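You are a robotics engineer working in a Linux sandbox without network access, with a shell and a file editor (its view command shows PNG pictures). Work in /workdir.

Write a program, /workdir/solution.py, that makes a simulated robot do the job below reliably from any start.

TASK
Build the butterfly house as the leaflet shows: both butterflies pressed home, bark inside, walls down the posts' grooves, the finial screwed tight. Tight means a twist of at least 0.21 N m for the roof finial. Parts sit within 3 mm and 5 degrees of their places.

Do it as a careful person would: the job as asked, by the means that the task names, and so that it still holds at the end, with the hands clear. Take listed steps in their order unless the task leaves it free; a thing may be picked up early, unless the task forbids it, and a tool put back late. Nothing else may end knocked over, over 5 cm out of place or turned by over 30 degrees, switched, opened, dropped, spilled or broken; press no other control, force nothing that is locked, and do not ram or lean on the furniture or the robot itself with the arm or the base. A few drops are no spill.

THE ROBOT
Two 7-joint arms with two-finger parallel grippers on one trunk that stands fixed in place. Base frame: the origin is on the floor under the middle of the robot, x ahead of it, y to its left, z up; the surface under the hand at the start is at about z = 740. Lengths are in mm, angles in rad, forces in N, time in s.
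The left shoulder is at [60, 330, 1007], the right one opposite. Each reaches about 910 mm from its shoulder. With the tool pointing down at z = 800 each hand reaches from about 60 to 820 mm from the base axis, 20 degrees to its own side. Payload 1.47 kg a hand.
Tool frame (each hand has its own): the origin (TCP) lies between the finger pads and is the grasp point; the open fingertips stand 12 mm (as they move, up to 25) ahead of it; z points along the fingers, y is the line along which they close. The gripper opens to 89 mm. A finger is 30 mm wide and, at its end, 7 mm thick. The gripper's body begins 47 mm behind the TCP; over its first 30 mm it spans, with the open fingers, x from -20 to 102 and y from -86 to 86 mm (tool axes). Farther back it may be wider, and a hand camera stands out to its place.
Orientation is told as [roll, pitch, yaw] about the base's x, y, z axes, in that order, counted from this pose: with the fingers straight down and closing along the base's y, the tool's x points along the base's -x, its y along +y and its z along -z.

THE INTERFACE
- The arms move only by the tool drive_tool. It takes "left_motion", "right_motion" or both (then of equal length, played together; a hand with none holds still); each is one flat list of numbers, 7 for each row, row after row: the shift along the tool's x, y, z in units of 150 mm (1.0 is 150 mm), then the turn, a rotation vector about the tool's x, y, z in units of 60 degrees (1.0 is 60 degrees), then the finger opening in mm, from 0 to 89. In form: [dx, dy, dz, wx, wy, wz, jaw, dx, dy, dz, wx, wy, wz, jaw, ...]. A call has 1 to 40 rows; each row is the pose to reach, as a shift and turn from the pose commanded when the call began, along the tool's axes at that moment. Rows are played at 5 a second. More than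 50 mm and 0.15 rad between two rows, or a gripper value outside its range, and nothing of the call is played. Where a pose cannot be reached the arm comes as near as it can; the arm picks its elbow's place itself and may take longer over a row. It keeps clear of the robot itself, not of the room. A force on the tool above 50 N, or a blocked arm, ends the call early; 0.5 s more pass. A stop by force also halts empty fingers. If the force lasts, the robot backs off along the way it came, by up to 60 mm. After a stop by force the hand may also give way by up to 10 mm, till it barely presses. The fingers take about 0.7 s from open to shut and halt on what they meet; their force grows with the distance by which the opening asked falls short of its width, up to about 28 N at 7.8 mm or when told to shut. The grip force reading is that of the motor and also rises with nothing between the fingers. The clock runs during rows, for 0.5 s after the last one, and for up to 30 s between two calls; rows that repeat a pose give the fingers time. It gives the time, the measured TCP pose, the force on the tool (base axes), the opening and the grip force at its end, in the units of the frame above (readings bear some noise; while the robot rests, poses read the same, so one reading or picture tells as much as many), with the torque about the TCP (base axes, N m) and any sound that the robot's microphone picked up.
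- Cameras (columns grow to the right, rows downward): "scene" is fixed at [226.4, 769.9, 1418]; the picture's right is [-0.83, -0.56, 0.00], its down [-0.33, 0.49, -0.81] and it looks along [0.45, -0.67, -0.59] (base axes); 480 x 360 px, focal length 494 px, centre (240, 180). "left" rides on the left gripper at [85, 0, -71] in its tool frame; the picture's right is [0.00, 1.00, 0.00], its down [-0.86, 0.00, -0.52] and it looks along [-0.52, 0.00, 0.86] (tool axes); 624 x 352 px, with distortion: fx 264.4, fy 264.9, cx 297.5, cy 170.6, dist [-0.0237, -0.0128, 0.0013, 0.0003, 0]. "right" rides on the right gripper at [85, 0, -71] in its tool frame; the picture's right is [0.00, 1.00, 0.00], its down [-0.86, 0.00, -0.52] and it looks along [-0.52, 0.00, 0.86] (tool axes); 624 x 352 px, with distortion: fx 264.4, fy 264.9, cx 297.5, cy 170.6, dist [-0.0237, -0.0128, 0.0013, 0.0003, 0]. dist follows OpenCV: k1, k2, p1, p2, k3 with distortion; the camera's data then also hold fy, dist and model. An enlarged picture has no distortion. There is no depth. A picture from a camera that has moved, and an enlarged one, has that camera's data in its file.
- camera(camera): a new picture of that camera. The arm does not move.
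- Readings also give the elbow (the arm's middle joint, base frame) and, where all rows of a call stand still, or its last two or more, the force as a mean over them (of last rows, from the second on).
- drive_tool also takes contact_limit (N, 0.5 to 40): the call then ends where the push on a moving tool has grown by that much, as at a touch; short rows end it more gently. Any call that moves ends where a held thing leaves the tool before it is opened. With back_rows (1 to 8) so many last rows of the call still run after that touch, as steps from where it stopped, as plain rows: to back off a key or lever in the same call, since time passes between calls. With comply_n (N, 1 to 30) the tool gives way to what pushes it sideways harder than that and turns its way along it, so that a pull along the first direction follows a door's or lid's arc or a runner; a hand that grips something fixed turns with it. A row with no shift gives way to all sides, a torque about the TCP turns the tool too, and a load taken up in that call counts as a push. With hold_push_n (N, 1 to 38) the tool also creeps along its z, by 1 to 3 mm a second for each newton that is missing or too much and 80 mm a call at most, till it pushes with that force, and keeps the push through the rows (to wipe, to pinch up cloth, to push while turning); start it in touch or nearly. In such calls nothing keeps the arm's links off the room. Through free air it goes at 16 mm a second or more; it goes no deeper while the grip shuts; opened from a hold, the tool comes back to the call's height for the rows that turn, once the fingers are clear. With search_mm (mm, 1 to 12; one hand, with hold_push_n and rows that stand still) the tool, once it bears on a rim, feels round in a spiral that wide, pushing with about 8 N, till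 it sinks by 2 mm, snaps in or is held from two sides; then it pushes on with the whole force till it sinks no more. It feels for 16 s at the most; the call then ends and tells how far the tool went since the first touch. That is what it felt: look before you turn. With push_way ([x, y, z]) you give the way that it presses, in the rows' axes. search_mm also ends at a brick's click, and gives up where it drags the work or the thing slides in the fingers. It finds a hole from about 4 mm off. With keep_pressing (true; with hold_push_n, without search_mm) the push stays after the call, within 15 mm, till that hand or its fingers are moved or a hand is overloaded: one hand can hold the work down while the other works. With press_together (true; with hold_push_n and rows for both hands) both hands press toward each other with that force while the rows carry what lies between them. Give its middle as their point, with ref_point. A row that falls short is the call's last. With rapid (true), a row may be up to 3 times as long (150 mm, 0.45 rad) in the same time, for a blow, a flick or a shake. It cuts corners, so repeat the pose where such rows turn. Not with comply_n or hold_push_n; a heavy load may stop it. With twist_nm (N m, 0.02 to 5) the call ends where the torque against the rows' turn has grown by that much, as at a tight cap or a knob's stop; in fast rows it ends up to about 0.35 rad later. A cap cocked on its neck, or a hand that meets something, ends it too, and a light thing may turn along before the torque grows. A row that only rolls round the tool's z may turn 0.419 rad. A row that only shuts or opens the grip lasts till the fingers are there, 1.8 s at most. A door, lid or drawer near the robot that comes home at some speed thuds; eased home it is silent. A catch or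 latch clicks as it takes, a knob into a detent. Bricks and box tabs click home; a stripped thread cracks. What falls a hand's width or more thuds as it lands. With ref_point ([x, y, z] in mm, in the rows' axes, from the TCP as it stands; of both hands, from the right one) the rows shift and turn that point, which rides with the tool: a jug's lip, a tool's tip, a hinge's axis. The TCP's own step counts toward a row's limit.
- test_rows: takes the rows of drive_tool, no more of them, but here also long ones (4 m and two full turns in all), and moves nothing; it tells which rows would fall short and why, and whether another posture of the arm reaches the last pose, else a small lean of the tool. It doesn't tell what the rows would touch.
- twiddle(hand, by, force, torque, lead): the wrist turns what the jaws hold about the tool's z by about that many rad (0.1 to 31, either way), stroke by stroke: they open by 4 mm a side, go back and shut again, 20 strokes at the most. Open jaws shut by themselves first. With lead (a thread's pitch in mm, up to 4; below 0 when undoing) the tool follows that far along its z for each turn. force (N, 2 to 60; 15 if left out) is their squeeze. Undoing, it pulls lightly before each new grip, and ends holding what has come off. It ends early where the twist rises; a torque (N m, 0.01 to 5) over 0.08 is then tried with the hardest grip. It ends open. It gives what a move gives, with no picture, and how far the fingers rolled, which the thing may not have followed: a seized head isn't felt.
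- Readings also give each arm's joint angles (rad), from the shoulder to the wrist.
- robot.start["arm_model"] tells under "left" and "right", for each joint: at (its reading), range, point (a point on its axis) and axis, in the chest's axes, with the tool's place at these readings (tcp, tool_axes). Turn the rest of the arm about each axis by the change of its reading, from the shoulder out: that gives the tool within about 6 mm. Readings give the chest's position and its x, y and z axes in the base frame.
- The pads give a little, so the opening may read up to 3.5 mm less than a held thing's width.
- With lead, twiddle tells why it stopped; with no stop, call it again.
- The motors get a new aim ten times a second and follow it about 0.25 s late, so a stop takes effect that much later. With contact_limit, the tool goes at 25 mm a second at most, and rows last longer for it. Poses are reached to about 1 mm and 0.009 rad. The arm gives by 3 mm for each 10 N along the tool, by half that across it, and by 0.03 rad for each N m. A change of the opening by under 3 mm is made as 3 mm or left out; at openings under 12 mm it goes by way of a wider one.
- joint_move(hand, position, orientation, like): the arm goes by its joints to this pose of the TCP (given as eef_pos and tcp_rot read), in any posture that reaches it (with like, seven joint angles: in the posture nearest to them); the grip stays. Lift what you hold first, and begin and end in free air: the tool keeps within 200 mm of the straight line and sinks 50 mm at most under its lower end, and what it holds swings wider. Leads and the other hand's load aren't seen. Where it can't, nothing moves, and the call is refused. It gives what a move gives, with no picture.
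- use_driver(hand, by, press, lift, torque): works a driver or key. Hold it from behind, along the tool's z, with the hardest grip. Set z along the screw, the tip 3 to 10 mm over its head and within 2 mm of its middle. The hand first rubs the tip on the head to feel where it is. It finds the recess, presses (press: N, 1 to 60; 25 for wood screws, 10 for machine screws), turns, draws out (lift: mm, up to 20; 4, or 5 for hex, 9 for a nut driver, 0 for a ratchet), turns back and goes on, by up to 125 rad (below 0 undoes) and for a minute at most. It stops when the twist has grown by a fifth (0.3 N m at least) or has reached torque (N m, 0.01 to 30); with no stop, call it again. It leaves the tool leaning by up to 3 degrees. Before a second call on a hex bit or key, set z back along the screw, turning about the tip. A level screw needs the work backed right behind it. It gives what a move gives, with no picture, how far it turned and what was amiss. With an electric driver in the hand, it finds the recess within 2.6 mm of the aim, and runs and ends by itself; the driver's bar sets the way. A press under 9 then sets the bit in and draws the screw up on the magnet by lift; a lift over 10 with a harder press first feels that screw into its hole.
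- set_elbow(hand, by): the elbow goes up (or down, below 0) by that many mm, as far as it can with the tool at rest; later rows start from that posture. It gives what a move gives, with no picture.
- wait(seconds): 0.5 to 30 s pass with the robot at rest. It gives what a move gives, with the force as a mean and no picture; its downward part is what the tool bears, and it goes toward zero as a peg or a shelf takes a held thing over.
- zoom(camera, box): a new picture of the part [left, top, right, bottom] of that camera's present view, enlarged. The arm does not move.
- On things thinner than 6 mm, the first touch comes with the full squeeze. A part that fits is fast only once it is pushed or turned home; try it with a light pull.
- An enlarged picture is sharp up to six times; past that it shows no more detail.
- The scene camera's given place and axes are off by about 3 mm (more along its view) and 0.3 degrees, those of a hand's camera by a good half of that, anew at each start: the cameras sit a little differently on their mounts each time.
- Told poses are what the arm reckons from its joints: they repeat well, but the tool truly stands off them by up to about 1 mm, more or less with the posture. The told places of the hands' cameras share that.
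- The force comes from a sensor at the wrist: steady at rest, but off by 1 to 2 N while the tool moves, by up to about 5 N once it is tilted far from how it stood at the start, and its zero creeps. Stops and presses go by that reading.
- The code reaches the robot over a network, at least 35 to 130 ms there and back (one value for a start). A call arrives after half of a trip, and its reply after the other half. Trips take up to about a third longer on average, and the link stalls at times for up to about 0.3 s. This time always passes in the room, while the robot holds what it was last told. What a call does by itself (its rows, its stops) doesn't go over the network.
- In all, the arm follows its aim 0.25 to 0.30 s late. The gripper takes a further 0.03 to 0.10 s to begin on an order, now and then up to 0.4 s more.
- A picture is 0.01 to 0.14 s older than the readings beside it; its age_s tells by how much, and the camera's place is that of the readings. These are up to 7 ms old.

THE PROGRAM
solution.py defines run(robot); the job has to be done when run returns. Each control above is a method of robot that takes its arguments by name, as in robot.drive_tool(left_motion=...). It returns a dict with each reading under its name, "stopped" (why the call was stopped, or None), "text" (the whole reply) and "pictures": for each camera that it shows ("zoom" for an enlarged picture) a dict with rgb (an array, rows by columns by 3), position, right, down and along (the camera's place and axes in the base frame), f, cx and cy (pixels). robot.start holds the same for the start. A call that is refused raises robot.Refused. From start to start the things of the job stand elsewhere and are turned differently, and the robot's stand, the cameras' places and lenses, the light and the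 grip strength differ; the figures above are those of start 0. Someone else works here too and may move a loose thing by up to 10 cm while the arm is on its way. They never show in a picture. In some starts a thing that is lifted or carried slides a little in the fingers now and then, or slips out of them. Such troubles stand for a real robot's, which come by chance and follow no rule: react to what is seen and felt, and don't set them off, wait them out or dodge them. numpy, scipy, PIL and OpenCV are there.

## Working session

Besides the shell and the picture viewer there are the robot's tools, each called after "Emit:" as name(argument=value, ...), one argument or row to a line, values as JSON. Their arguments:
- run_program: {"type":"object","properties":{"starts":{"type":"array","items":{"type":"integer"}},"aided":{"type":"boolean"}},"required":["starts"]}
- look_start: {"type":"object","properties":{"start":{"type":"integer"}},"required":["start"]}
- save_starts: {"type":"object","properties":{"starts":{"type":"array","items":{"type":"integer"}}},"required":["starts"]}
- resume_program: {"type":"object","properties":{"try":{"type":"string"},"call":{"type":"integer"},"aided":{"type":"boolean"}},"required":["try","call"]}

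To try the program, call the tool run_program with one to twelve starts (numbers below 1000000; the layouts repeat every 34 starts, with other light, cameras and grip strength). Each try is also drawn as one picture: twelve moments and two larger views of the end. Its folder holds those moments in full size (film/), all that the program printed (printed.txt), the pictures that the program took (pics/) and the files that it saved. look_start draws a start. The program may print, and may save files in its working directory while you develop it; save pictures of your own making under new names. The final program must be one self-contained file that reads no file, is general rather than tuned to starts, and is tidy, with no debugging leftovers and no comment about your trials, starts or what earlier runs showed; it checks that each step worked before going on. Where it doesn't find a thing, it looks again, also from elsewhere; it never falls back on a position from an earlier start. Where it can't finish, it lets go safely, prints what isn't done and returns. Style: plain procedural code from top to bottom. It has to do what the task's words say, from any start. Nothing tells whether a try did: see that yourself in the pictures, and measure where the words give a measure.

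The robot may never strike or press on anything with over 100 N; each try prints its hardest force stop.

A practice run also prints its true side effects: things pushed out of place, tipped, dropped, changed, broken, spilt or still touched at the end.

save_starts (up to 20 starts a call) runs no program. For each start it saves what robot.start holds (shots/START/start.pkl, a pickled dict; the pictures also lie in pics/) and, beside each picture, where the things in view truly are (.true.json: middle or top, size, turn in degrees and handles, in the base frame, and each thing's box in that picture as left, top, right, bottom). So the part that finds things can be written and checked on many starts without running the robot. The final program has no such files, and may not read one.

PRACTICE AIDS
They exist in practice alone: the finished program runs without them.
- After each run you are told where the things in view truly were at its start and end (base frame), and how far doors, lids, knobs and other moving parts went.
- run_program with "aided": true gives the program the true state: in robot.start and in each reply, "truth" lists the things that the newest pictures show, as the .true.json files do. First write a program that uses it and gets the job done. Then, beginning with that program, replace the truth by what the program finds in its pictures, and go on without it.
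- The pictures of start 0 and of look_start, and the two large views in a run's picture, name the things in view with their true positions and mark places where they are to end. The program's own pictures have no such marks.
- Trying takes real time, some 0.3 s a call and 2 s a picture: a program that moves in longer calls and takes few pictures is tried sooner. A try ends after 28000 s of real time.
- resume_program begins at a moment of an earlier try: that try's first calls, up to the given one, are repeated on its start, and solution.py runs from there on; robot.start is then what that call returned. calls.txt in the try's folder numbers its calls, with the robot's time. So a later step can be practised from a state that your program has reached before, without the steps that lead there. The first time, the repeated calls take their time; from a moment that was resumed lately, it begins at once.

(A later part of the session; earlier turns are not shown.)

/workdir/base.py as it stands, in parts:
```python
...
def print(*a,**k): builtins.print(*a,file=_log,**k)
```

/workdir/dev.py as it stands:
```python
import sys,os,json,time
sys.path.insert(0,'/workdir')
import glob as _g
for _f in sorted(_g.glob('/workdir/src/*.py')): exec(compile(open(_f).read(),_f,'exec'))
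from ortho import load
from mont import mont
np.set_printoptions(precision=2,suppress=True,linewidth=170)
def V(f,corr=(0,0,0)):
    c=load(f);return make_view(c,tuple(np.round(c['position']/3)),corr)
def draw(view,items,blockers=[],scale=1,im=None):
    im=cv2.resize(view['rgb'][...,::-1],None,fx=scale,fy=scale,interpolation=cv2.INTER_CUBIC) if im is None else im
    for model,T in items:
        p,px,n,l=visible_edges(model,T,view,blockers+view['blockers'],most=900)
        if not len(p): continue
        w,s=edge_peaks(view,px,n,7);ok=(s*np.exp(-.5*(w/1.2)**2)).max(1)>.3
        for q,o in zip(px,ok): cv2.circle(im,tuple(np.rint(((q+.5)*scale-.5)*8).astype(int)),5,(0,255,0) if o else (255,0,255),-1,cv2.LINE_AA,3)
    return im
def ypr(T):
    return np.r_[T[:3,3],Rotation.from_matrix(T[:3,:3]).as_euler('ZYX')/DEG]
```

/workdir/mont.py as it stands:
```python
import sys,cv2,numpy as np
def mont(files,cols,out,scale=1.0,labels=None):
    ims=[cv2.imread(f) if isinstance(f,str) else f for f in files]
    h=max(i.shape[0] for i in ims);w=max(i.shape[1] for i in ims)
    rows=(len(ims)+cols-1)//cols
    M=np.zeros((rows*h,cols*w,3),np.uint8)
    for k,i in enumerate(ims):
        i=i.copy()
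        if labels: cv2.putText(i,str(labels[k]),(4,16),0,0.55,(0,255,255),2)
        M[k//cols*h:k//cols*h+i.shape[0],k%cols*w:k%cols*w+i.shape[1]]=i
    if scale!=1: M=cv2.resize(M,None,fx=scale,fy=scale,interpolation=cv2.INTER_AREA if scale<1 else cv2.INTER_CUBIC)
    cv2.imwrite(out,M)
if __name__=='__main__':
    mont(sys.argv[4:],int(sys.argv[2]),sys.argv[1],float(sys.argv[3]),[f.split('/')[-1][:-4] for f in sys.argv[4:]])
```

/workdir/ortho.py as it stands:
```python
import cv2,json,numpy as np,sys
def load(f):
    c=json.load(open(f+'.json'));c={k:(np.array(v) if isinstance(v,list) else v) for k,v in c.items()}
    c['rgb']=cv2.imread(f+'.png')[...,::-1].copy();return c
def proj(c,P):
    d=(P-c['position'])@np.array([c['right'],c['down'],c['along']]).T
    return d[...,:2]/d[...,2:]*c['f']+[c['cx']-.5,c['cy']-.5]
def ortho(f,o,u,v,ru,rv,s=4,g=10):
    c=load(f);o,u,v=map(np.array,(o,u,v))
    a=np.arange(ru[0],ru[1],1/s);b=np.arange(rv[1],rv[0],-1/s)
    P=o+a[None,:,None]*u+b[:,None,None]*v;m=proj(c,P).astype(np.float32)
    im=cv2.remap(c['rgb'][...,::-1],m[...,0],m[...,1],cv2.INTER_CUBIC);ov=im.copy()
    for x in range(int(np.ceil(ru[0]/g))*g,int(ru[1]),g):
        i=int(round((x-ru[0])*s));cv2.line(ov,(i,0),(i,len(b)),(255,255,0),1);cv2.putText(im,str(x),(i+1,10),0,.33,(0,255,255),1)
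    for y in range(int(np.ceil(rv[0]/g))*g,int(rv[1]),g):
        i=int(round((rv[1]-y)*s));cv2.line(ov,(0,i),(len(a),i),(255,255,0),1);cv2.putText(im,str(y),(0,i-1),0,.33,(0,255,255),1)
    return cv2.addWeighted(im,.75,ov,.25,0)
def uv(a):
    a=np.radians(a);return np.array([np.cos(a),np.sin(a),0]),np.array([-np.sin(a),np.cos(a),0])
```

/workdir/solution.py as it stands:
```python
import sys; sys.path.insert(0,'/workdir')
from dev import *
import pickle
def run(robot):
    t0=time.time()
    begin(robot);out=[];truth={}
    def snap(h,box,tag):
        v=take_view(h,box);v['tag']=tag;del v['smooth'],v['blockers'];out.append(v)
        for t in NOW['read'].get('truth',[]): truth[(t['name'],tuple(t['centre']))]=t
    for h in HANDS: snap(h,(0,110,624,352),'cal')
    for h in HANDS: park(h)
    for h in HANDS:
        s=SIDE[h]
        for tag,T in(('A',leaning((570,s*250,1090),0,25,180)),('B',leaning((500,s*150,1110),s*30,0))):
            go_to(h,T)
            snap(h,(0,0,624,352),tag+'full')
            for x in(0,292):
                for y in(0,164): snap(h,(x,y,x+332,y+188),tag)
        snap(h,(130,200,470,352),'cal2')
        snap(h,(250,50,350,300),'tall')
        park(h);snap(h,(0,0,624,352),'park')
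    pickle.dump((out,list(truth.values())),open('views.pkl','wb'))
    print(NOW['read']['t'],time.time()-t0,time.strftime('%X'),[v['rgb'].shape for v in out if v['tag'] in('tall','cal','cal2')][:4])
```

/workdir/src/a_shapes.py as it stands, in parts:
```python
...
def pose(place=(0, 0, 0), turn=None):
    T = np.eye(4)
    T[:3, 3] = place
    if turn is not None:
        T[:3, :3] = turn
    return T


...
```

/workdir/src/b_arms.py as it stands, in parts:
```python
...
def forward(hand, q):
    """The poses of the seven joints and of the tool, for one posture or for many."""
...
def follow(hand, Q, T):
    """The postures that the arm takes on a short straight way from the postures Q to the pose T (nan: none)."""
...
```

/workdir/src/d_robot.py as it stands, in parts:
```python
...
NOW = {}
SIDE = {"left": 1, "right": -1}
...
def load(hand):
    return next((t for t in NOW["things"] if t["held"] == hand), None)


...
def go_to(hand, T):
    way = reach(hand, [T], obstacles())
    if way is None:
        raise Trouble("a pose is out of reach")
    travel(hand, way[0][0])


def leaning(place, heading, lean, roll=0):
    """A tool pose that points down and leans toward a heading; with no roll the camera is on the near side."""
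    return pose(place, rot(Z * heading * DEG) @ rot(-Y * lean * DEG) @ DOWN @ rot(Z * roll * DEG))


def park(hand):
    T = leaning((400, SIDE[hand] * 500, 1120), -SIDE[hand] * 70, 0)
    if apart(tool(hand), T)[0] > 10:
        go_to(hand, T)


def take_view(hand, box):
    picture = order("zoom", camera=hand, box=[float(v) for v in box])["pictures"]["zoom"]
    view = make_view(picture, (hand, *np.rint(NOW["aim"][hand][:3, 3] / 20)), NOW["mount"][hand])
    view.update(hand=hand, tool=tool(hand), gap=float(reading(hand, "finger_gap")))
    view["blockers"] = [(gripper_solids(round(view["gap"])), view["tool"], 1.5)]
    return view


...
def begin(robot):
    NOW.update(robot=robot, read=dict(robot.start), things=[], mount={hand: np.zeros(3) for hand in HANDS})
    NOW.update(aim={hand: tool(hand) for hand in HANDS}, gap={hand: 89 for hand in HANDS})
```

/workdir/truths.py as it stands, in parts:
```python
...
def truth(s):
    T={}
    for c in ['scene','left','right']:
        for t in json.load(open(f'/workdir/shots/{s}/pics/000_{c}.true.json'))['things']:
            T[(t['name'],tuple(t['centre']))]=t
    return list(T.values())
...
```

```bash
cd /workdir; python3 - <<'E'
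s=open('dev.py').read()
s=s.replace("from ortho import load\n","from ortho import load as load_pic\n").replace("c=load(f)","c=load_pic(f)")
open('dev.py','w').write(s)
E
cat > mock.py <<'E'
"kinematic stand-in for smoke tests"
import pickle,sys,runpy,os
import dev as D
import numpy as np
from scipy.spatial.transform import Rotation
class Robot:
    class Refused(Exception): pass
    def __init__(s,n=0):
        s.start=pickle.load(open(f'/workdir/shots/{n}/start.pkl','rb'));s.r=dict(s.start);s.q={h:np.array(s.start[h+'_joint angles']) for h in D.HANDS}
    def out(s,**k):
        for h in D.HANDS:
            T=D.forward(h,s.q[h])[7];s.r[h+'_eef_pos']=T[:3,3].tolist();s.r[h+'_tcp_rot']=Rotation.from_matrix(T[:3,:3]@D.DOWN).as_euler('xyz').tolist();s.r[h+'_joint angles']=s.q[h].tolist()
        return dict(s.r,**k)
    def joint_move(s,hand,position,orientation,like):
        s.r['t']+=.7+np.abs(s.q[hand]-like).max();s.q[hand]=np.array(like);return s.out()
    def drive_tool(s,**k):
        for h in D.HANDS:
            if h+'_motion' in k:
                rows=np.reshape(k[h+'_motion'],(-1,7));T0=D.forward(h,s.q[h])[7];assert len(rows)<=40
                for r in rows:
                    s.q[h]=D.follow(h,s.q[h][None],T0@D.pose(r[:3]*150,D.rot(r[3:6]*60*D.DEG)))[0];s.r[h+'_finger_gap']=r[6];s.r['t']+=.2
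                assert np.isfinite(s.q[h]).all()
        return s.out()
    def zoom(s,camera,box):
        T=D.forward(camera,s.q[camera])[7]@D.CAMERA;k=624/(box[2]-box[0])
        return s.out(pictures=dict(zoom=dict(rgb=np.full((350,624,3),128,np.uint8),position=T[:3,3],right=T[:3,0],down=T[:3,1],along=T[:3,2],f=264.4*k,cx=(297.5-box[0])*k,cy=(170.6-box[1])*k)))
if __name__=='__main__':
    os.chdir('/workdir/tmp')
    for n in sys.argv[1:] or [0]: runpy.run_path('/workdir/solution.py')['run'](Robot(int(n)))
E
python3 mock.py 0 3 7
```

```text
35.642352941176476 0.07021427154541016 11:52:26 [(350, 624, 3), (350, 624, 3), (350, 624, 3), (350, 624, 3)]
35.99735294117648 0.061850786209106445 11:52:26 [(350, 624, 3), (350, 624, 3), (350, 624, 3), (350, 624, 3)]
35.487352941176475 0.06432819366455078 11:52:26 [(350, 624, 3), (350, 624, 3), (350, 624, 3), (350, 624, 3)]
```

Emit:
run_program(
  starts=[1],
  aided=true,
)

```text
start 1: the program ran to its end; ended at 44 s after 46 calls; force stops 0; side effects: none; picture: runs/010_start1/film.png
truly, at the start (base frame, mm): butterfly house floor middle [672.0, 60.0, 862.0], turned 90.0 degrees; grooved corner post middle [476.0, 302.0, 829.0], turned 104.0 degrees; grooved corner post middle [487.0, 254.0, 829.0], turned 104.0 degrees; grooved corner post middle [499.0, 205.0, 829.0], turned -166.0 degrees; grooved corner post middle [511.0, 156.0, 829.0], turned -166.0 degrees; plain back wall middle [822.0, 311.0, 821.0], turned -108.0 degrees; one-slot side wall middle [727.0, 342.0, 821.0], turned -108.0 degrees; one-slot side wall middle [789.0, 212.0, 821.0], turned -108.0 degrees; three-slot front wall middle [694.0, 243.0, 821.0], turned -108.0 degrees; bark strip middle [495.0, -27.0,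 810.0], turned -102.0 degrees; bark strip middle [485.0, -76.0, 810.0], turned -102.0 degrees; butterfly house roof middle [700.0, -100.0, 774.0], turned -90.0 degrees; copper nectar cup middle [811.0, -202.0, 754.0], turned -87.0 degrees; roof finial middle [529.0, 67.0, 754.0], turned 64.0 degrees; orange stem butterfly middle [576.0, -229.0, 752.0], turned 80.0 degrees; blue stem butterfly middle [700.0, -262.0, 752.0], turned -123.0 degrees
truly, at the end (base frame, mm): butterfly house floor middle [672.0, 60.0, 862.0], turned 90.0 degrees; grooved corner post middle [476.0, 302.0, 829.0], turned 104.0 degrees; grooved corner post middle [487.0, 254.0, 829.0], turned 104.0 degrees; grooved corner post middle [499.0, 205.0, 829.0], turned -166.0 degrees; grooved corner post middle [511.0, 156.0, 829.0], turned -166.0 degrees; plain back wall middle [822.0, 311.0, 821.0], turned -108.0 degrees; one-slot side wall middle [727.0, 342.0, 821.0], turned -108.0 degrees; one-slot side wall middle [789.0, 212.0, 821.0], turned -108.0 degrees; three-slot front wall middle [694.0, 243.0, 821.0], turned -108.0 degrees; bark strip middle [495.0, -27.0, 810.0], turned -102.0 degrees; bark strip middle [485.0, -76.0, 810.0], turned -102.0 degrees; butterfly house roof middle [700.0, -100.0, 774.0], turned -90.0 degrees; copper nectar cup middle [811.0, -202.0, 754.0], turned -87.0 degrees; roof finial middle [529.0, 67.0, 754.0], turned 64.0 degrees; orange stem butterfly middle [576.0, -229.0, 752.0], turned 80.0 degrees; blue stem butterfly middle [700.0, -262.0, 752.0], turned -123.0 degrees
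43.5 48.457168102264404 11:53:41 [(350, 624, 3), (350, 624, 3), (350, 624, 3), (350, 624, 3)]
```

```bash
cd /workdir; python3 - <<'E'
from dev import *
import pickle
vs,tr=pickle.load(open('runs/010_start1/views.pkl','rb'))
mont([v['rgb'][...,::-1] for v in vs if v['tag'] in('Afull','Bfull','park','cal','cal2','tall')],3,'tmp/a.png',0.8)
print([(v['tag'],round(v['f'])) for v in vs][:16])
E
```

```text
[('cal', 226), ('cal', 226), ('Afull', 218), ('A', 440), ('A', 439), ('A', 413), ('A', 410), ('Bfull', 218), ('B', 440), ('B', 439), ('B', 413), ('B', 410), ('cal2', 470), ('tall', 369), ('park', 218), ('Afull', 218)]
```

View /workdir/tmp/a.png

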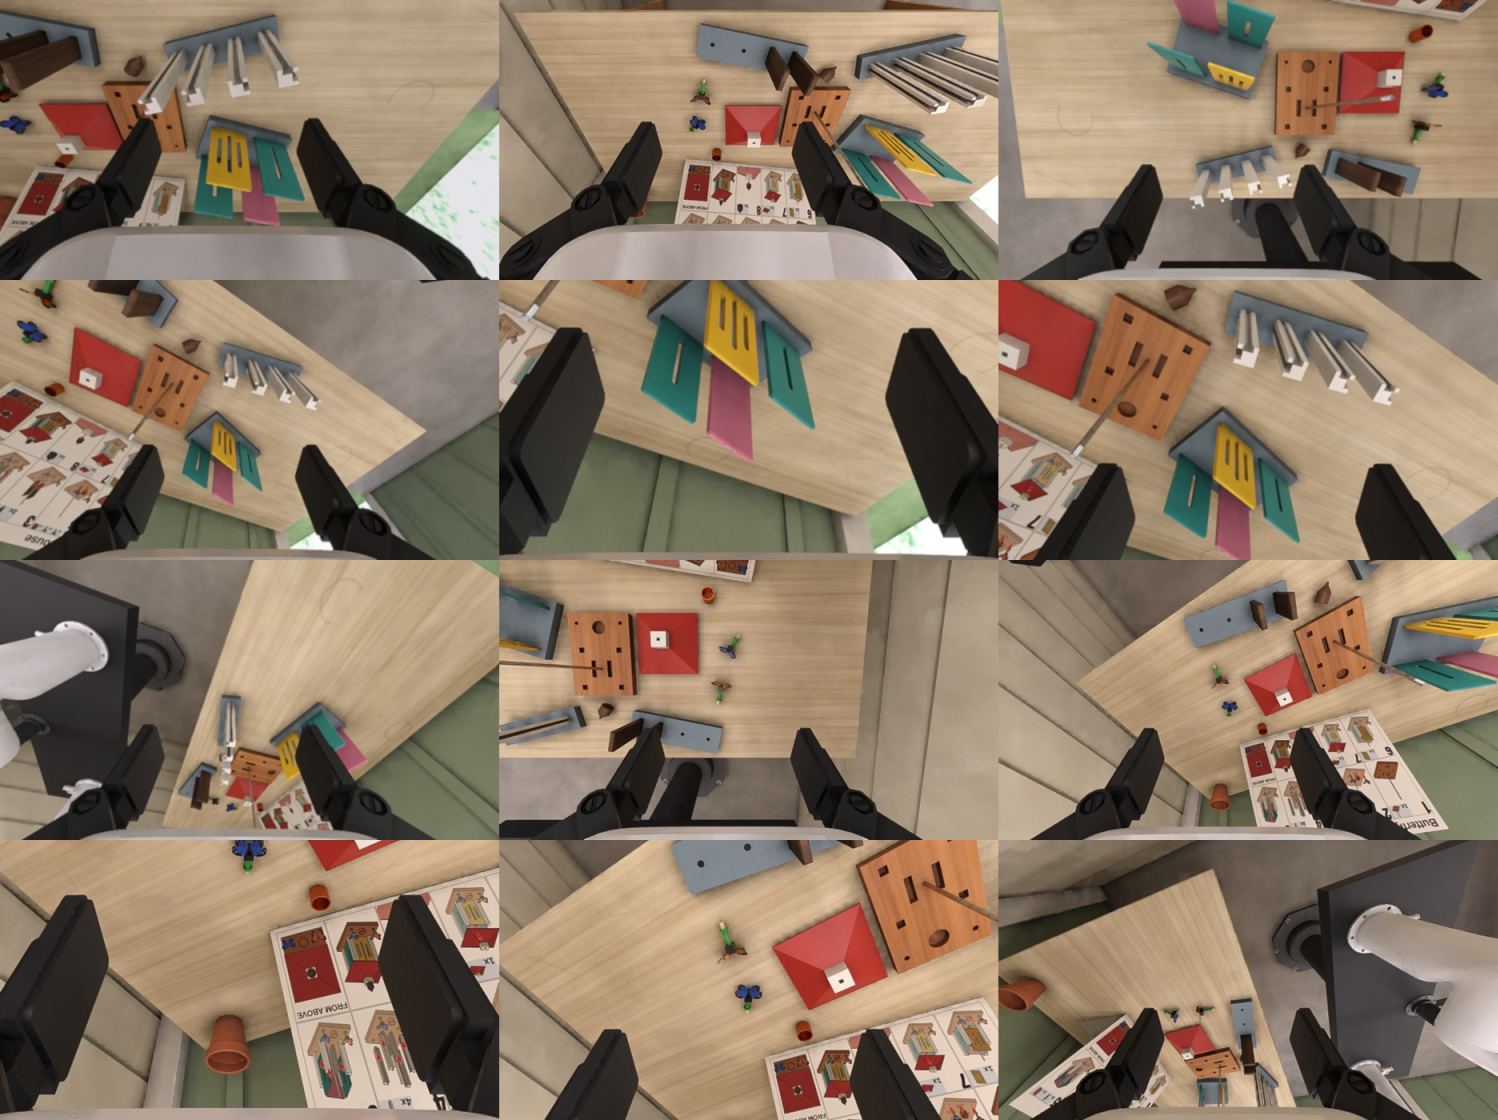

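```bash
cd /workdir; cat ortho.py; python3 - <<'E'
import pickle,cv2,numpy as np
from mont import mont
ims=[]
S=5
xs=np.arange(1250,300,-S);ys=np.arange(500,-1000,-S)
for s in range(34):
    st=pickle.load(open(f'shots/{s}/start.pkl','rb'));c=st['pictures']['right']
    P=np.stack(np.broadcast_arrays(xs[:,None],ys[None],740.),-1)-c['position']
    d=P@np.array([c['right'],c['down'],c['along']]).T;xy=d[...,:2]/np.maximum(d[...,2:],1);r2=(xy**2).sum(-1,keepdims=True)
    uv=xy*(1+c['dist'][0]*r2+c['dist'][1]*r2**2)*c['f']+(c['cx'],c['cy']);uv[r2[...,0]>3]=-9
    im=cv2.remap(c['rgb'][...,::-1].copy(),uv.astype(np.float32),None,1)
    for y in(-500,-600,-700): cv2.line(im,((500-y)//S,0),((500-y)//S,12),(0,0,255),1);cv2.line(im,((500-y)//S,165),((500-y)//S,190),(0,0,255),1)
    for x in (400,900): cv2.line(im,(0,(1250-x)//S),(15,(1250-x)//S),(0,0,255),1)
    ims.append(im)
mont(ims,6,'tmp/a.png',1,[str(i) for i in range(34)])
E
```

```text
import cv2,json,numpy as np,sys
def load(f):
    c=json.load(open(f+'.json'));c={k:(np.array(v) if isinstance(v,list) else v) for k,v in c.items()}
    c['rgb']=cv2.imread(f+'.png')[...,::-1].copy();return c
def proj(c,P):
    d=(P-c['position'])@np.array([c['right'],c['down'],c['along']]).T
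    return d[...,:2]/d[...,2:]*c['f']+[c['cx']-.5,c['cy']-.5]
def ortho(f,o,u,v,ru,rv,s=4,g=10):
    c=load(f);o,u,v=map(np.array,(o,u,v))
    a=np.arange(ru[0],ru[1],1/s);b=np.arange(rv[1],rv[0],-1/s)
    P=o+a[None,:,None]*u+b[:,None,None]*v;m=proj(c,P).astype(np.float32)
    im=cv2.remap(c['rgb'][...,::-1],m[...,0],m[...,1],cv2.INTER_CUBIC);ov=im.copy()
    for x in range(int(np.ceil(ru[0]/g))*g,int(ru[1]),g):
        i=int(round((x-ru[0])*s));cv2.line(ov,(i,0),(i,len(b)),(255,255,0),1);cv2.putText(im,str(x),(i+1,10),0,.33,(0,255,255),1)
    for y in range(int(np.ceil(rv[0]/g))*g,int(rv[1]),g):
        i=int(round((rv[1]-y)*s));cv2.line(ov,(0,i),(len(a),i),(255,255,0),1);cv2.putText(im,str(y),(0,i-1),0,.33,(0,255,255),1)
    return cv2.addWeighted(im,.75,ov,.25,0)
def uv(a):
    a=np.radians(a);return np.array([np.cos(a),np.sin(a),0]),np.array([-np.sin(a),np.cos(a),0])
```

View /workdir/tmp/a.png

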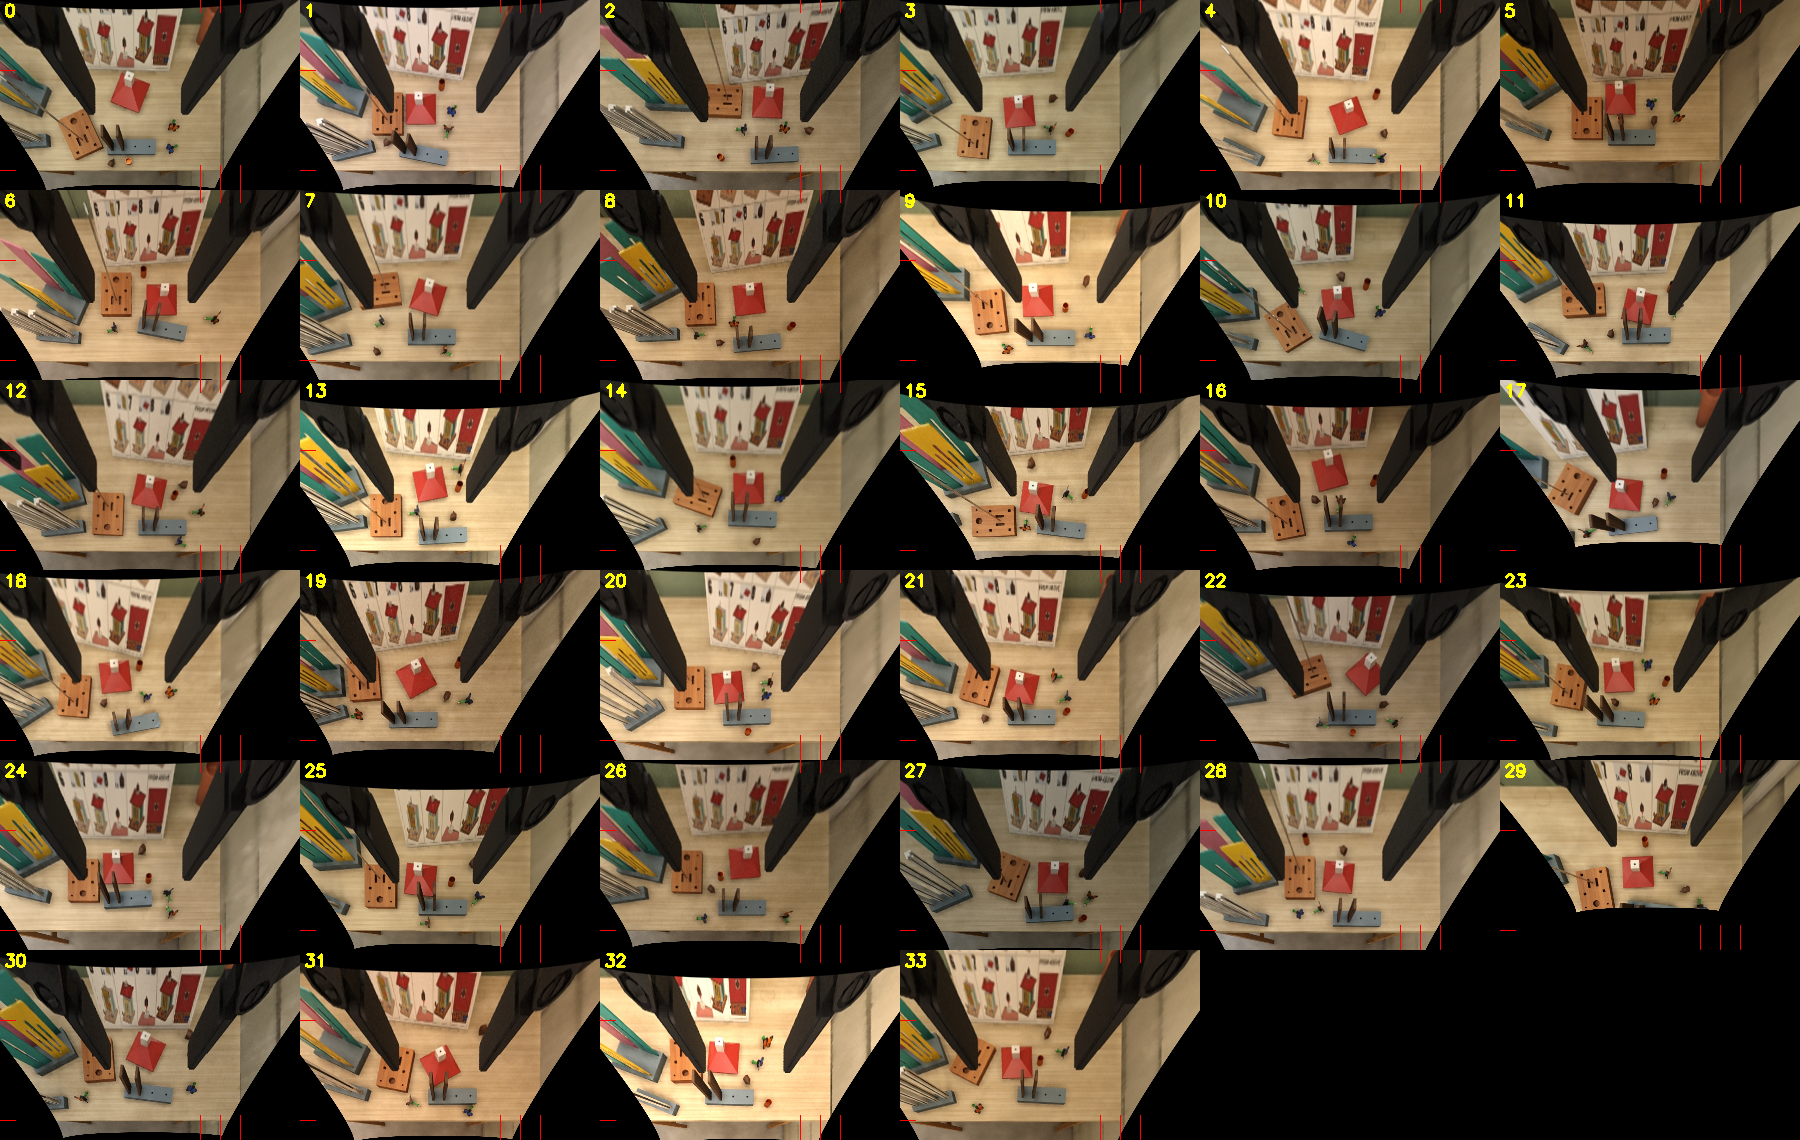

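```bash
cd /workdir; sed -i 's/T = leaning((400, SIDE\[hand\] \* 500, 1120), -SIDE\[hand\] \* 70, 0)/T = leaning((420, SIDE[hand] * 490, 1130), -SIDE[hand] * 65, 22)/' src/d_robot.py
cat > solution.py <<'E'
import sys; sys.path.insert(0,'/workdir')
from dev import *
import pickle
def run(robot):
    t0=time.time();a=time.strftime('%X')
    begin(robot);out=[];truth={}
    def snap(h,box,tag):
        v=take_view(h,box);v['tag']=tag;del v['smooth'],v['blockers'];out.append(v)
        for t in NOW['read'].get('truth',[]): truth[(t['name'],tuple(t['centre']))]=t
    for h in HANDS:
        s=SIDE[h]
        go_to(h,leaning((575,s*230,1150),0,28,180))
        snap(h,(0,0,624,352),'full')
        for x in np.linspace(40,624-60-156,4):
            for y in np.linspace(0,200,4): snap(h,(x,y,x+156,y+88),'tile')
        snap(h,(130,200,470,352),'cal')
        park(h);snap(h,(0,0,624,352),'park')
    pickle.dump((out,list(truth.values())),open('views.pkl','wb'))
    print(NOW['read']['t'],round(time.time()-t0),a)
E
python3 mock.py 0 3 7
```

```text
12.03563025210084 0 11:54:41
12.39063025210084 0 11:54:41
11.880630252100842 0 11:54:41
```

Emit:
run_program(
  starts=[0,4,5,6,9,17,22,27,32],
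  aided=true,
)

```text
start 0: the program ran to its end; ended at 15 s after 44 calls; force stops 0; side effects: none; picture: runs/011_start0/film.png
truly, at the start (base frame, mm): butterfly house floor middle [570.0, 90.0, 862.0], turned 115.0 degrees; grooved corner post middle [531.0, 421.0, 829.0], turned 94.0 degrees; grooved corner post middle [534.0, 371.0, 829.0], turned 94.0 degrees; grooved corner post middle [538.0, 321.0, 829.0], turned -176.0 degrees; grooved corner post middle [541.0, 271.0, 829.0], turned -176.0 degrees; plain back wall middle [828.0, 392.0, 821.0], turned -112.0 degrees; one-slot side wall middle [735.0, 429.0, 821.0], turned -112.0 degrees; one-slot side wall middle [790.0, 295.0, 821.0], turned -112.0 degrees; three-slot front wall middle [697.0, 332.0, 821.0], turned -112.0 degrees; bark strip middle [510.0, -65.0, 810.0], turned -90.0 degrees; bark strip middle [510.0, -115.0, 810.0], turned -90.0 degrees; butterfly house roof middle [773.0, -149.0, 774.0], turned -22.0 degrees; copper nectar cup middle [440.0, -141.0, 754.0], turned 152.0 degrees; roof finial middle [436.0, -60.0, 754.0], turned -103.0 degrees; orange stem butterfly middle [624.0, -358.0, 752.0], turned -104.0 degrees; blue stem butterfly middle [510.0, -359.0, 752.0], turned -152.0 degrees
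truly, at the end (base frame, mm): butterfly house floor middle [570.0, 90.0, 862.0], turned 115.0 degrees; grooved corner post middle [531.0, 421.0, 829.0], turned 94.0 degrees; grooved corner post middle [534.0, 371.0, 829.0], turned 94.0 degrees; grooved corner post middle [538.0, 321.0, 829.0], turned -176.0 degrees; grooved corner post middle [541.0, 271.0, 829.0], turned -176.0 degrees; plain back wall middle [828.0, 392.0, 821.0], turned -112.0 degrees; one-slot side wall middle [735.0, 429.0, 821.0], turned -112.0 degrees; one-slot side wall middle [790.0, 295.0, 821.0], turned -112.0 degrees; three-slot front wall middle [697.0, 332.0, 821.0], turned -112.0 degrees; bark strip middle [510.0, -65.0, 810.0], turned -90.0 degrees; bark strip middle [510.0, -115.0, 810.0], turned -90.0 degrees; butterfly house roof middle [773.0, -149.0, 774.0], turned -22.0 degrees; copper nectar cup middle [440.0, -141.0, 754.0], turned 152.0 degrees; roof finial middle [436.0, -60.0, 754.0], turned -103.0 degrees; orange stem butterfly middle [624.0, -358.0, 752.0], turned -104.0 degrees; blue stem butterfly middle [510.0, -359.0, 752.0], turned -152.0 degrees
15.2 35 11:56:12

start 4: the program ran to its end; ended at 16 s after 44 calls; force stops 0; side effects: none; picture: runs/011_start4/film.png
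truly, at the start (base frame, mm): butterfly house floor middle [665.0, 47.0, 862.0], turned 83.0 degrees; grooved corner post middle [523.0, 347.0, 829.0], turned 64.0 degrees; grooved corner post middle [501.0, 302.0, 829.0], turned 64.0 degrees; grooved corner post middle [479.0, 257.0, 829.0], turned 154.0 degrees; grooved corner post middle [457.0, 212.0, 829.0], turned 154.0 degrees; plain back wall middle [762.0, 317.0, 821.0], turned -114.0 degrees; one-slot side wall middle [670.0, 358.0, 821.0], turned -114.0 degrees; one-slot side wall middle [720.0, 222.0, 821.0], turned -114.0 degrees; three-slot front wall middle [628.0, 262.0, 821.0], turned -114.0 degrees; bark strip middle [476.0, -167.0, 810.0], turned -91.0 degrees; bark strip middle [475.0, -217.0, 810.0], turned -91.0 degrees; butterfly house roof middle [671.0, -236.0, 774.0], turned 21.0 degrees; copper nectar cup middle [770.0, -371.0, 754.0], turned -3.0 degrees; roof finial middle [574.0, -413.0, 754.0], turned 122.0 degrees; orange stem butterfly middle [445.0, -79.0, 752.0], turned 144.0 degrees; blue stem butterfly middle [465.0, -379.0, 764.0], turned -12.0 degrees
truly, at the end (base frame, mm): butterfly house floor middle [665.0, 47.0, 862.0], turned 83.0 degrees; grooved corner post middle [523.0, 347.0, 829.0], turned 64.0 degrees; grooved corner post middle [501.0, 302.0, 829.0], turned 64.0 degrees; grooved corner post middle [479.0, 257.0, 829.0], turned 154.0 degrees; grooved corner post middle [457.0, 212.0, 829.0], turned 154.0 degrees; plain back wall middle [762.0, 317.0, 821.0], turned -114.0 degrees; one-slot side wall middle [670.0, 358.0, 821.0], turned -114.0 degrees; one-slot side wall middle [720.0, 222.0, 821.0], turned -114.0 degrees; three-slot front wall middle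 [628.0, 262.0, 821.0], turned -114.0 degrees; bark strip middle [476.0, -167.0, 810.0], turned -91.0 degrees; bark strip middle [475.0, -217.0, 810.0], turned -91.0 degrees; butterfly house roof middle [671.0, -236.0, 774.0], turned 21.0 degrees; copper nectar cup middle [770.0, -371.0, 754.0], turned -3.0 degrees; roof finial middle [574.0, -413.0, 754.0], turned 122.0 degrees; orange stem butterfly middle [445.0, -79.0, 752.0], turned 144.0 degrees; blue stem butterfly middle [465.0, -379.0, 764.0], turned -12.0 degrees
16.2 44 11:55:49

start 5: the program ran to its end; ended at 17 s after 44 calls; force stops 0; side effects: none; picture: runs/011_start5/film.png
truly, at the start (base frame, mm): butterfly house floor middle [652.0, 61.0, 862.0], turned -90.0 degrees; grooved corner post middle [632.0, 418.0, 829.0], turned 70.0 degrees; grooved corner post middle [615.0, 371.0, 829.0], turned 70.0 degrees; grooved corner post middle [598.0, 324.0, 829.0], turned 160.0 degrees; grooved corner post middle [582.0, 277.0, 829.0], turned 160.0 degrees; plain back wall middle [830.0, 379.0, 821.0], turned -58.0 degrees; one-slot side wall middle [745.0, 326.0, 821.0], turned -58.0 degrees; one-slot side wall middle [885.0, 291.0, 821.0], turned -58.0 degrees; three-slot front wall middle [800.0, 238.0, 821.0], turned -58.0 degrees; bark strip middle [560.0, -65.0, 810.0], turned -90.0 degrees; bark strip middle [560.0, -115.0, 810.0], turned -90.0 degrees; butterfly house roof middle [750.0, -100.0, 774.0], turned -90.0 degrees; copper nectar cup middle [643.0, -103.0, 754.0], turned 83.0 degrees; roof finial middle [634.0, -263.0, 754.0], turned 95.0 degrees; orange stem butterfly middle [672.0, -375.0, 752.0], turned -84.0 degrees; blue stem butterfly middle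 [734.0, -261.0, 752.0], turned -132.0 degrees
truly, at the end (base frame, mm): butterfly house floor middle [652.0, 61.0, 862.0], turned -90.0 degrees; grooved corner post middle [632.0, 418.0, 829.0], turned 70.0 degrees; grooved corner post middle [615.0, 371.0, 829.0], turned 70.0 degrees; grooved corner post middle [598.0, 324.0, 829.0], turned 160.0 degrees; grooved corner post middle [582.0, 277.0, 829.0], turned 160.0 degrees; plain back wall middle [830.0, 379.0, 821.0], turned -58.0 degrees; one-slot side wall middle [745.0, 326.0, 821.0], turned -58.0 degrees; one-slot side wall middle [885.0, 291.0, 821.0], turned -58.0 degrees; three-slot front wall middle [800.0, 238.0, 821.0], turned -58.0 degrees; bark strip middle [560.0, -65.0, 810.0], turned -90.0 degrees; bark strip middle [560.0, -115.0, 810.0], turned -90.0 degrees; butterfly house roof middle [750.0, -100.0, 774.0], turned -90.0 degrees; copper nectar cup middle [643.0, -103.0, 754.0], turned 83.0 degrees; roof finial middle [634.0, -263.0, 754.0], turned 95.0 degrees; orange stem butterfly middle [672.0, -375.0, 752.0], turned -84.0 degrees; blue stem butterfly middle [734.0, -261.0, 752.0], turned -132.0 degrees
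16.9 52 11:55:13

start 6: the program ran to its end; ended at 20 s after 44 calls; force stops 0; side effects: none; picture: runs/011_start6/film.png
truly, at the start (base frame, mm): butterfly house floor middle [722.0, -81.0, 862.0], turned 90.0 degrees; grooved corner post middle [527.0, 272.0, 829.0], turned 85.0 degrees; grooved corner post middle [523.0, 222.0, 829.0], turned 85.0 degrees; grooved corner post middle [519.0, 172.0, 829.0], turned 175.0 degrees; grooved corner post middle [515.0, 122.0, 829.0], turned 175.0 degrees; plain back wall middle [746.0, 206.0, 821.0], turned -113.0 degrees; one-slot side wall middle [654.0, 245.0, 821.0], turned -113.0 degrees; one-slot side wall middle [704.0, 110.0, 821.0], turned -113.0 degrees; three-slot front wall middle [613.0, 150.0, 821.0], turned -113.0 degrees; bark strip middle [571.0, -213.0, 810.0], turned -101.0 degrees; bark strip middle [561.0, -262.0, 810.0], turned -101.0 degrees; butterfly house roof middle [700.0, -300.0, 774.0], turned -90.0 degrees; copper nectar cup middle [829.0, -212.0, 754.0], turned 143.0 degrees; roof finial middle [779.0, -454.0, 754.0], turned -124.0 degrees; orange stem butterfly middle [607.0, -537.0, 752.0], turned -10.0 degrees; blue stem butterfly middle [550.0, -54.0, 752.0], turned 16.0 degrees
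truly, at the end (base frame, mm): butterfly house floor middle [722.0, -81.0, 862.0], turned 90.0 degrees; grooved corner post middle [527.0, 272.0, 829.0], turned 85.0 degrees; grooved corner post middle [523.0, 222.0, 829.0], turned 85.0 degrees; grooved corner post middle [519.0, 172.0, 829.0], turned 175.0 degrees; grooved corner post middle [515.0, 122.0, 829.0], turned 175.0 degrees; plain back wall middle [746.0, 206.0, 821.0], turned -113.0 degrees; one-slot side wall middle [654.0, 245.0, 821.0], turned -113.0 degrees; one-slot side wall middle [704.0, 110.0, 821.0], turned -113.0 degrees; three-slot front wall middle [613.0, 150.0, 821.0], turned -113.0 degrees; bark strip middle [571.0, -213.0, 810.0], turned -101.0 degrees; bark strip middle [561.0, -262.0, 810.0], turned -101.0 degrees; butterfly house roof middle [700.0, -300.0, 774.0], turned -90.0 degrees; copper nectar cup middle [829.0, -212.0, 754.0], turned 143.0 degrees; roof finial middle [779.0, -454.0, 754.0], turned -124.0 degrees; orange stem butterfly middle [607.0, -537.0, 752.0], turned -10.0 degrees; blue stem butterfly middle [550.0, -54.0, 752.0], turned 16.0 degrees
19.3 53 11:55:13

start 9: the program ran to its end; ended at 18 s after 44 calls; force stops 0; side effects: none; picture: runs/011_start9/film.png
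truly, at the start (base frame, mm): butterfly house floor middle [631.0, 36.0, 862.0], turned -83.0 degrees; grooved corner post middle [457.0, 340.0, 829.0], turned 113.0 degrees; grooved corner post middle [476.0, 293.0, 829.0], turned 113.0 degrees; grooved corner post middle [495.0, 247.0, 829.0], turned -157.0 degrees; grooved corner post middle [514.0, 201.0, 829.0], turned -157.0 degrees; plain back wall middle [812.0, 304.0, 821.0], turned -90.0 degrees; one-slot side wall middle [712.0, 305.0, 821.0], turned -90.0 degrees; one-slot side wall middle [811.0, 200.0, 821.0], turned -90.0 degrees; three-slot front wall middle [711.0, 201.0, 821.0], turned -90.0 degrees; bark strip middle [510.0, -165.0, 810.0], turned -90.0 degrees; bark strip middle [510.0, -215.0, 810.0], turned -90.0 degrees; butterfly house roof middle [690.0, -191.0, 774.0], turned 93.0 degrees; copper nectar cup middle [654.0, -324.0, 754.0], turned 40.0 degrees; roof finial middle [772.0, -421.0, 754.0], turned 95.0 degrees; orange stem butterfly middle [467.0, -36.0, 752.0], turned -39.0 degrees; blue stem butterfly middle [542.0, -445.0, 752.0], turned -106.0 degrees
truly, at the end (base frame, mm): butterfly house floor middle [631.0, 36.0, 862.0], turned -83.0 degrees; grooved corner post middle [457.0, 340.0, 829.0], turned 113.0 degrees; grooved corner post middle [476.0, 293.0, 829.0], turned 113.0 degrees; grooved corner post middle [495.0, 247.0, 829.0], turned -157.0 degrees; grooved corner post middle [514.0, 201.0, 829.0], turned -157.0 degrees; plain back wall middle [812.0, 304.0, 821.0], turned -90.0 degrees; one-slot side wall middle [712.0, 305.0, 821.0], turned -90.0 degrees; one-slot side wall middle [811.0, 200.0, 821.0], turned -90.0 degrees; three-slot front wall middle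 [711.0, 201.0, 821.0], turned -90.0 degrees; bark strip middle [510.0, -165.0, 810.0], turned -90.0 degrees; bark strip middle [510.0, -215.0, 810.0], turned -90.0 degrees; butterfly house roof middle [690.0, -191.0, 774.0], turned 93.0 degrees; copper nectar cup middle [654.0, -324.0, 754.0], turned 40.0 degrees; roof finial middle [772.0, -421.0, 754.0], turned 95.0 degrees; orange stem butterfly middle [467.0, -36.0, 752.0], turned -39.0 degrees; blue stem butterfly middle [542.0, -445.0, 752.0], turned -106.0 degrees
18.1 46 11:55:49

start 17: the program ran to its end; ended at 15 s after 44 calls; force stops 0; side effects: none; picture: runs/011_start17/film.png
truly, at the start (base frame, mm): butterfly house floor middle [697.0, 123.0, 862.0], turned 61.0 degrees; grooved corner post middle [476.0, 300.0, 829.0], turned 88.0 degrees; grooved corner post middle [474.0, 250.0, 829.0], turned 88.0 degrees; grooved corner post middle [472.0, 200.0, 829.0], turned 178.0 degrees; grooved corner post middle [471.0, 150.0, 829.0], turned 178.0 degrees; plain back wall middle [833.0, 410.0, 821.0], turned -93.0 degrees; one-slot side wall middle [733.0, 415.0, 821.0], turned -93.0 degrees; one-slot side wall middle [828.0, 306.0, 821.0], turned -93.0 degrees; three-slot front wall middle [728.0, 311.0, 821.0], turned -93.0 degrees; bark strip middle [514.0, -77.0, 810.0], turned -84.0 degrees; bark strip middle [520.0, -126.0, 810.0], turned -84.0 degrees; butterfly house roof middle [676.0, -131.0, 774.0], turned 84.0 degrees; copper nectar cup middle [770.0, -314.0, 754.0], turned 9.0 degrees; roof finial middle [629.0, -271.0, 754.0], turned 79.0 degrees; orange stem butterfly middle [499.0, 38.0, 752.0], turned -147.0 degrees; blue stem butterfly middle [642.0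, -336.0, 752.0], turned 63.0 degrees
truly, at the end (base frame, mm): butterfly house floor middle [697.0, 123.0, 862.0], turned 61.0 degrees; grooved corner post middle [476.0, 300.0, 829.0], turned 88.0 degrees; grooved corner post middle [474.0, 250.0, 829.0], turned 88.0 degrees; grooved corner post middle [472.0, 200.0, 829.0], turned 178.0 degrees; grooved corner post middle [471.0, 150.0, 829.0], turned 178.0 degrees; plain back wall middle [833.0, 410.0, 821.0], turned -93.0 degrees; one-slot side wall middle [733.0, 415.0, 821.0], turned -93.0 degrees; one-slot side wall middle [828.0, 306.0, 821.0], turned -93.0 degrees; three-slot front wall middle [728.0, 311.0, 821.0], turned -93.0 degrees; bark strip middle [514.0, -77.0, 810.0], turned -84.0 degrees; bark strip middle [520.0, -126.0, 810.0], turned -84.0 degrees; butterfly house roof middle [676.0, -131.0, 774.0], turned 84.0 degrees; copper nectar cup middle [770.0, -314.0, 754.0], turned 9.0 degrees; roof finial middle [629.0, -271.0, 754.0], turned 79.0 degrees; orange stem butterfly middle [499.0, 38.0, 752.0], turned -147.0 degrees; blue stem butterfly middle [642.0, -336.0, 752.0], turned 63.0 degrees
15.3 42 11:55:47

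start 22: the program ran to its end; ended at 15 s after 44 calls; force stops 0; side effects: none; picture: runs/011_start22/film.png
truly, at the start (base frame, mm): butterfly house floor middle [711.0, -39.0, 862.0], turned -162.0 degrees; grooved corner post middle [604.0, 350.0, 829.0], turned 99.0 degrees; grooved corner post middle [611.0, 301.0, 829.0], turned 99.0 degrees; grooved corner post middle [619.0, 251.0, 829.0], turned -171.0 degrees; grooved corner post middle [626.0, 202.0, 829.0], turned -171.0 degrees; plain back wall middle [818.0, 318.0, 821.0], turned -70.0 degrees; one-slot side wall middle [725.0, 283.0, 821.0], turned -70.0 degrees; one-slot side wall middle [855.0, 220.0, 821.0], turned -70.0 degrees; three-slot front wall middle [761.0, 186.0, 821.0], turned -70.0 degrees; bark strip middle [510.0, -165.0, 810.0], turned -90.0 degrees; bark strip middle [510.0, -215.0, 810.0], turned -90.0 degrees; butterfly house roof middle [723.0, -326.0, 774.0], turned -137.0 degrees; copper nectar cup middle [436.0, -258.0, 754.0], turned -81.0 degrees; roof finial middle [573.0, -414.0, 754.0], turned -159.0 degrees; orange stem butterfly middle [494.0, -449.0, 752.0], turned -31.0 degrees; blue stem butterfly middle [474.0, -118.0, 752.0], turned 160.0 degrees
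truly, at the end (base frame, mm): butterfly house floor middle [711.0, -39.0, 862.0], turned -162.0 degrees; grooved corner post middle [604.0, 350.0, 829.0], turned 99.0 degrees; grooved corner post middle [611.0, 301.0, 829.0], turned 99.0 degrees; grooved corner post middle [619.0, 251.0, 829.0], turned -171.0 degrees; grooved corner post middle [626.0, 202.0, 829.0], turned -171.0 degrees; plain back wall middle [818.0, 318.0, 821.0], turned -70.0 degrees; one-slot side wall middle [725.0, 283.0, 821.0], turned -70.0 degrees; one-slot side wall middle [855.0, 220.0, 821.0], turned -70.0 degrees; three-slot front wall middle [761.0, 186.0, 821.0], turned -70.0 degrees; bark strip middle [510.0, -165.0, 810.0], turned -90.0 degrees; bark strip middle [510.0, -215.0, 810.0], turned -90.0 degrees; butterfly house roof middle [723.0, -326.0, 774.0], turned -137.0 degrees; copper nectar cup middle [436.0, -258.0, 754.0], turned -81.0 degrees; roof finial middle [573.0, -414.0, 754.0], turned -159.0 degrees; orange stem butterfly middle [494.0, -449.0, 752.0], turned -31.0 degrees; blue stem butterfly middle [474.0, -118.0, 752.0], turned 160.0 degrees
14.9 44 11:55:50

start 27: the program ran to its end; ended at 18 s after 44 calls; force stops 0; side effects: none; picture: runs/011_start27/film.png
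truly, at the start (base frame, mm): butterfly house floor middle [661.0, -46.0, 862.0], turned 69.0 degrees; grooved corner post middle [525.0, 310.0, 829.0], turned 114.0 degrees; grooved corner post middle [545.0, 264.0, 829.0], turned 114.0 degrees; grooved corner post middle [566.0, 218.0, 829.0], turned -156.0 degrees; grooved corner post middle [586.0, 172.0, 829.0], turned -156.0 degrees; plain back wall middle [850.0, 245.0, 821.0], turned -98.0 degrees; one-slot side wall middle [751.0, 259.0, 821.0], turned -98.0 degrees; one-slot side wall middle [835.0, 142.0, 821.0], turned -98.0 degrees; three-slot front wall middle [736.0, 156.0, 821.0], turned -98.0 degrees; bark strip middle [475.0, -153.0, 810.0], turned -87.0 degrees; bark strip middle [478.0, -203.0, 810.0], turned -87.0 degrees; butterfly house roof middle [661.0, -261.0, 774.0], turned -91.0 degrees; copper nectar cup middle [458.0, -403.0, 754.0], turned 80.0 degrees; roof finial middle [687.0, -407.0, 754.0], turned -104.0 degrees; orange stem butterfly middle [546.0, -431.0, 752.0], turned 57.0 degrees; blue stem butterfly middle [530.0, -341.0, 764.0], turned 160.0 degrees
truly, at the end (base frame, mm): butterfly house floor middle [661.0, -46.0, 862.0], turned 69.0 degrees; grooved corner post middle [525.0, 310.0, 829.0], turned 114.0 degrees; grooved corner post middle [545.0, 264.0, 829.0], turned 114.0 degrees; grooved corner post middle [566.0, 218.0, 829.0], turned -156.0 degrees; grooved corner post middle [586.0, 172.0, 829.0], turned -156.0 degrees; plain back wall middle [850.0, 245.0, 821.0], turned -98.0 degrees; one-slot side wall middle [751.0, 259.0, 821.0], turned -98.0 degrees; one-slot side wall middle [835.0, 142.0, 821.0], turned -98.0 degrees; three-slot front wall middle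 [736.0, 156.0, 821.0], turned -98.0 degrees; bark strip middle [475.0, -153.0, 810.0], turned -87.0 degrees; bark strip middle [478.0, -203.0, 810.0], turned -87.0 degrees; butterfly house roof middle [661.0, -261.0, 774.0], turned -91.0 degrees; copper nectar cup middle [458.0, -403.0, 754.0], turned 80.0 degrees; roof finial middle [687.0, -407.0, 754.0], turned -104.0 degrees; orange stem butterfly middle [546.0, -431.0, 752.0], turned 57.0 degrees; blue stem butterfly middle [530.0, -341.0, 764.0], turned 160.0 degrees
18.0 53 11:55:13

start 32: the program ran to its end; ended at 16 s after 44 calls; force stops 0; side effects: none; picture: runs/011_start32/film.png
truly, at the start (base frame, mm): butterfly house floor middle [685.0, 63.0, 862.0], turned -89.0 degrees; grooved corner post middle [513.0, 276.0, 829.0], turned 67.0 degrees; grooved corner post middle [494.0, 230.0, 829.0], turned 67.0 degrees; grooved corner post middle [475.0, 184.0, 829.0], turned 157.0 degrees; grooved corner post middle [456.0, 137.0, 829.0], turned 157.0 degrees; plain back wall middle [750.0, 323.0, 821.0], turned -111.0 degrees; one-slot side wall middle [656.0, 358.0, 821.0], turned -111.0 degrees; one-slot side wall middle [713.0, 226.0, 821.0], turned -111.0 degrees; three-slot front wall middle [620.0, 261.0, 821.0], turned -111.0 degrees; bark strip middle [511.0, -57.0, 810.0], turned -91.0 degrees; bark strip middle [510.0, -107.0, 810.0], turned -91.0 degrees; butterfly house roof middle [704.0, -116.0, 774.0], turned -4.0 degrees; copper nectar cup middle [478.0, -330.0, 754.0], turned -51.0 degrees; roof finial middle [585.0, -234.0, 754.0], turned 136.0 degrees; orange stem butterfly middle [788.0, -316.0, 752.0], turned -69.0 degrees; blue stem butterfly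 middle [678.0, -273.0, 752.0], turned -30.0 degrees
truly, at the end (base frame, mm): butterfly house floor middle [685.0, 63.0, 862.0], turned -89.0 degrees; grooved corner post middle [513.0, 276.0, 829.0], turned 67.0 degrees; grooved corner post middle [494.0, 230.0, 829.0], turned 67.0 degrees; grooved corner post middle [475.0, 184.0, 829.0], turned 157.0 degrees; grooved corner post middle [456.0, 137.0, 829.0], turned 157.0 degrees; plain back wall middle [750.0, 323.0, 821.0], turned -111.0 degrees; one-slot side wall middle [656.0, 358.0, 821.0], turned -111.0 degrees; one-slot side wall middle [713.0, 226.0, 821.0], turned -111.0 degrees; three-slot front wall middle [620.0, 261.0, 821.0], turned -111.0 degrees; bark strip middle [511.0, -57.0, 810.0], turned -91.0 degrees; bark strip middle [510.0, -107.0, 810.0], turned -91.0 degrees; butterfly house roof middle [704.0, -116.0, 774.0], turned -4.0 degrees; copper nectar cup middle [478.0, -330.0, 754.0], turned -51.0 degrees; roof finial middle [585.0, -234.0, 754.0], turned 136.0 degrees; orange stem butterfly middle [788.0, -316.0, 752.0], turned -69.0 degrees; blue stem butterfly middle [678.0, -273.0, 752.0], turned -30.0 degrees
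16.4 49 11:55:12
```

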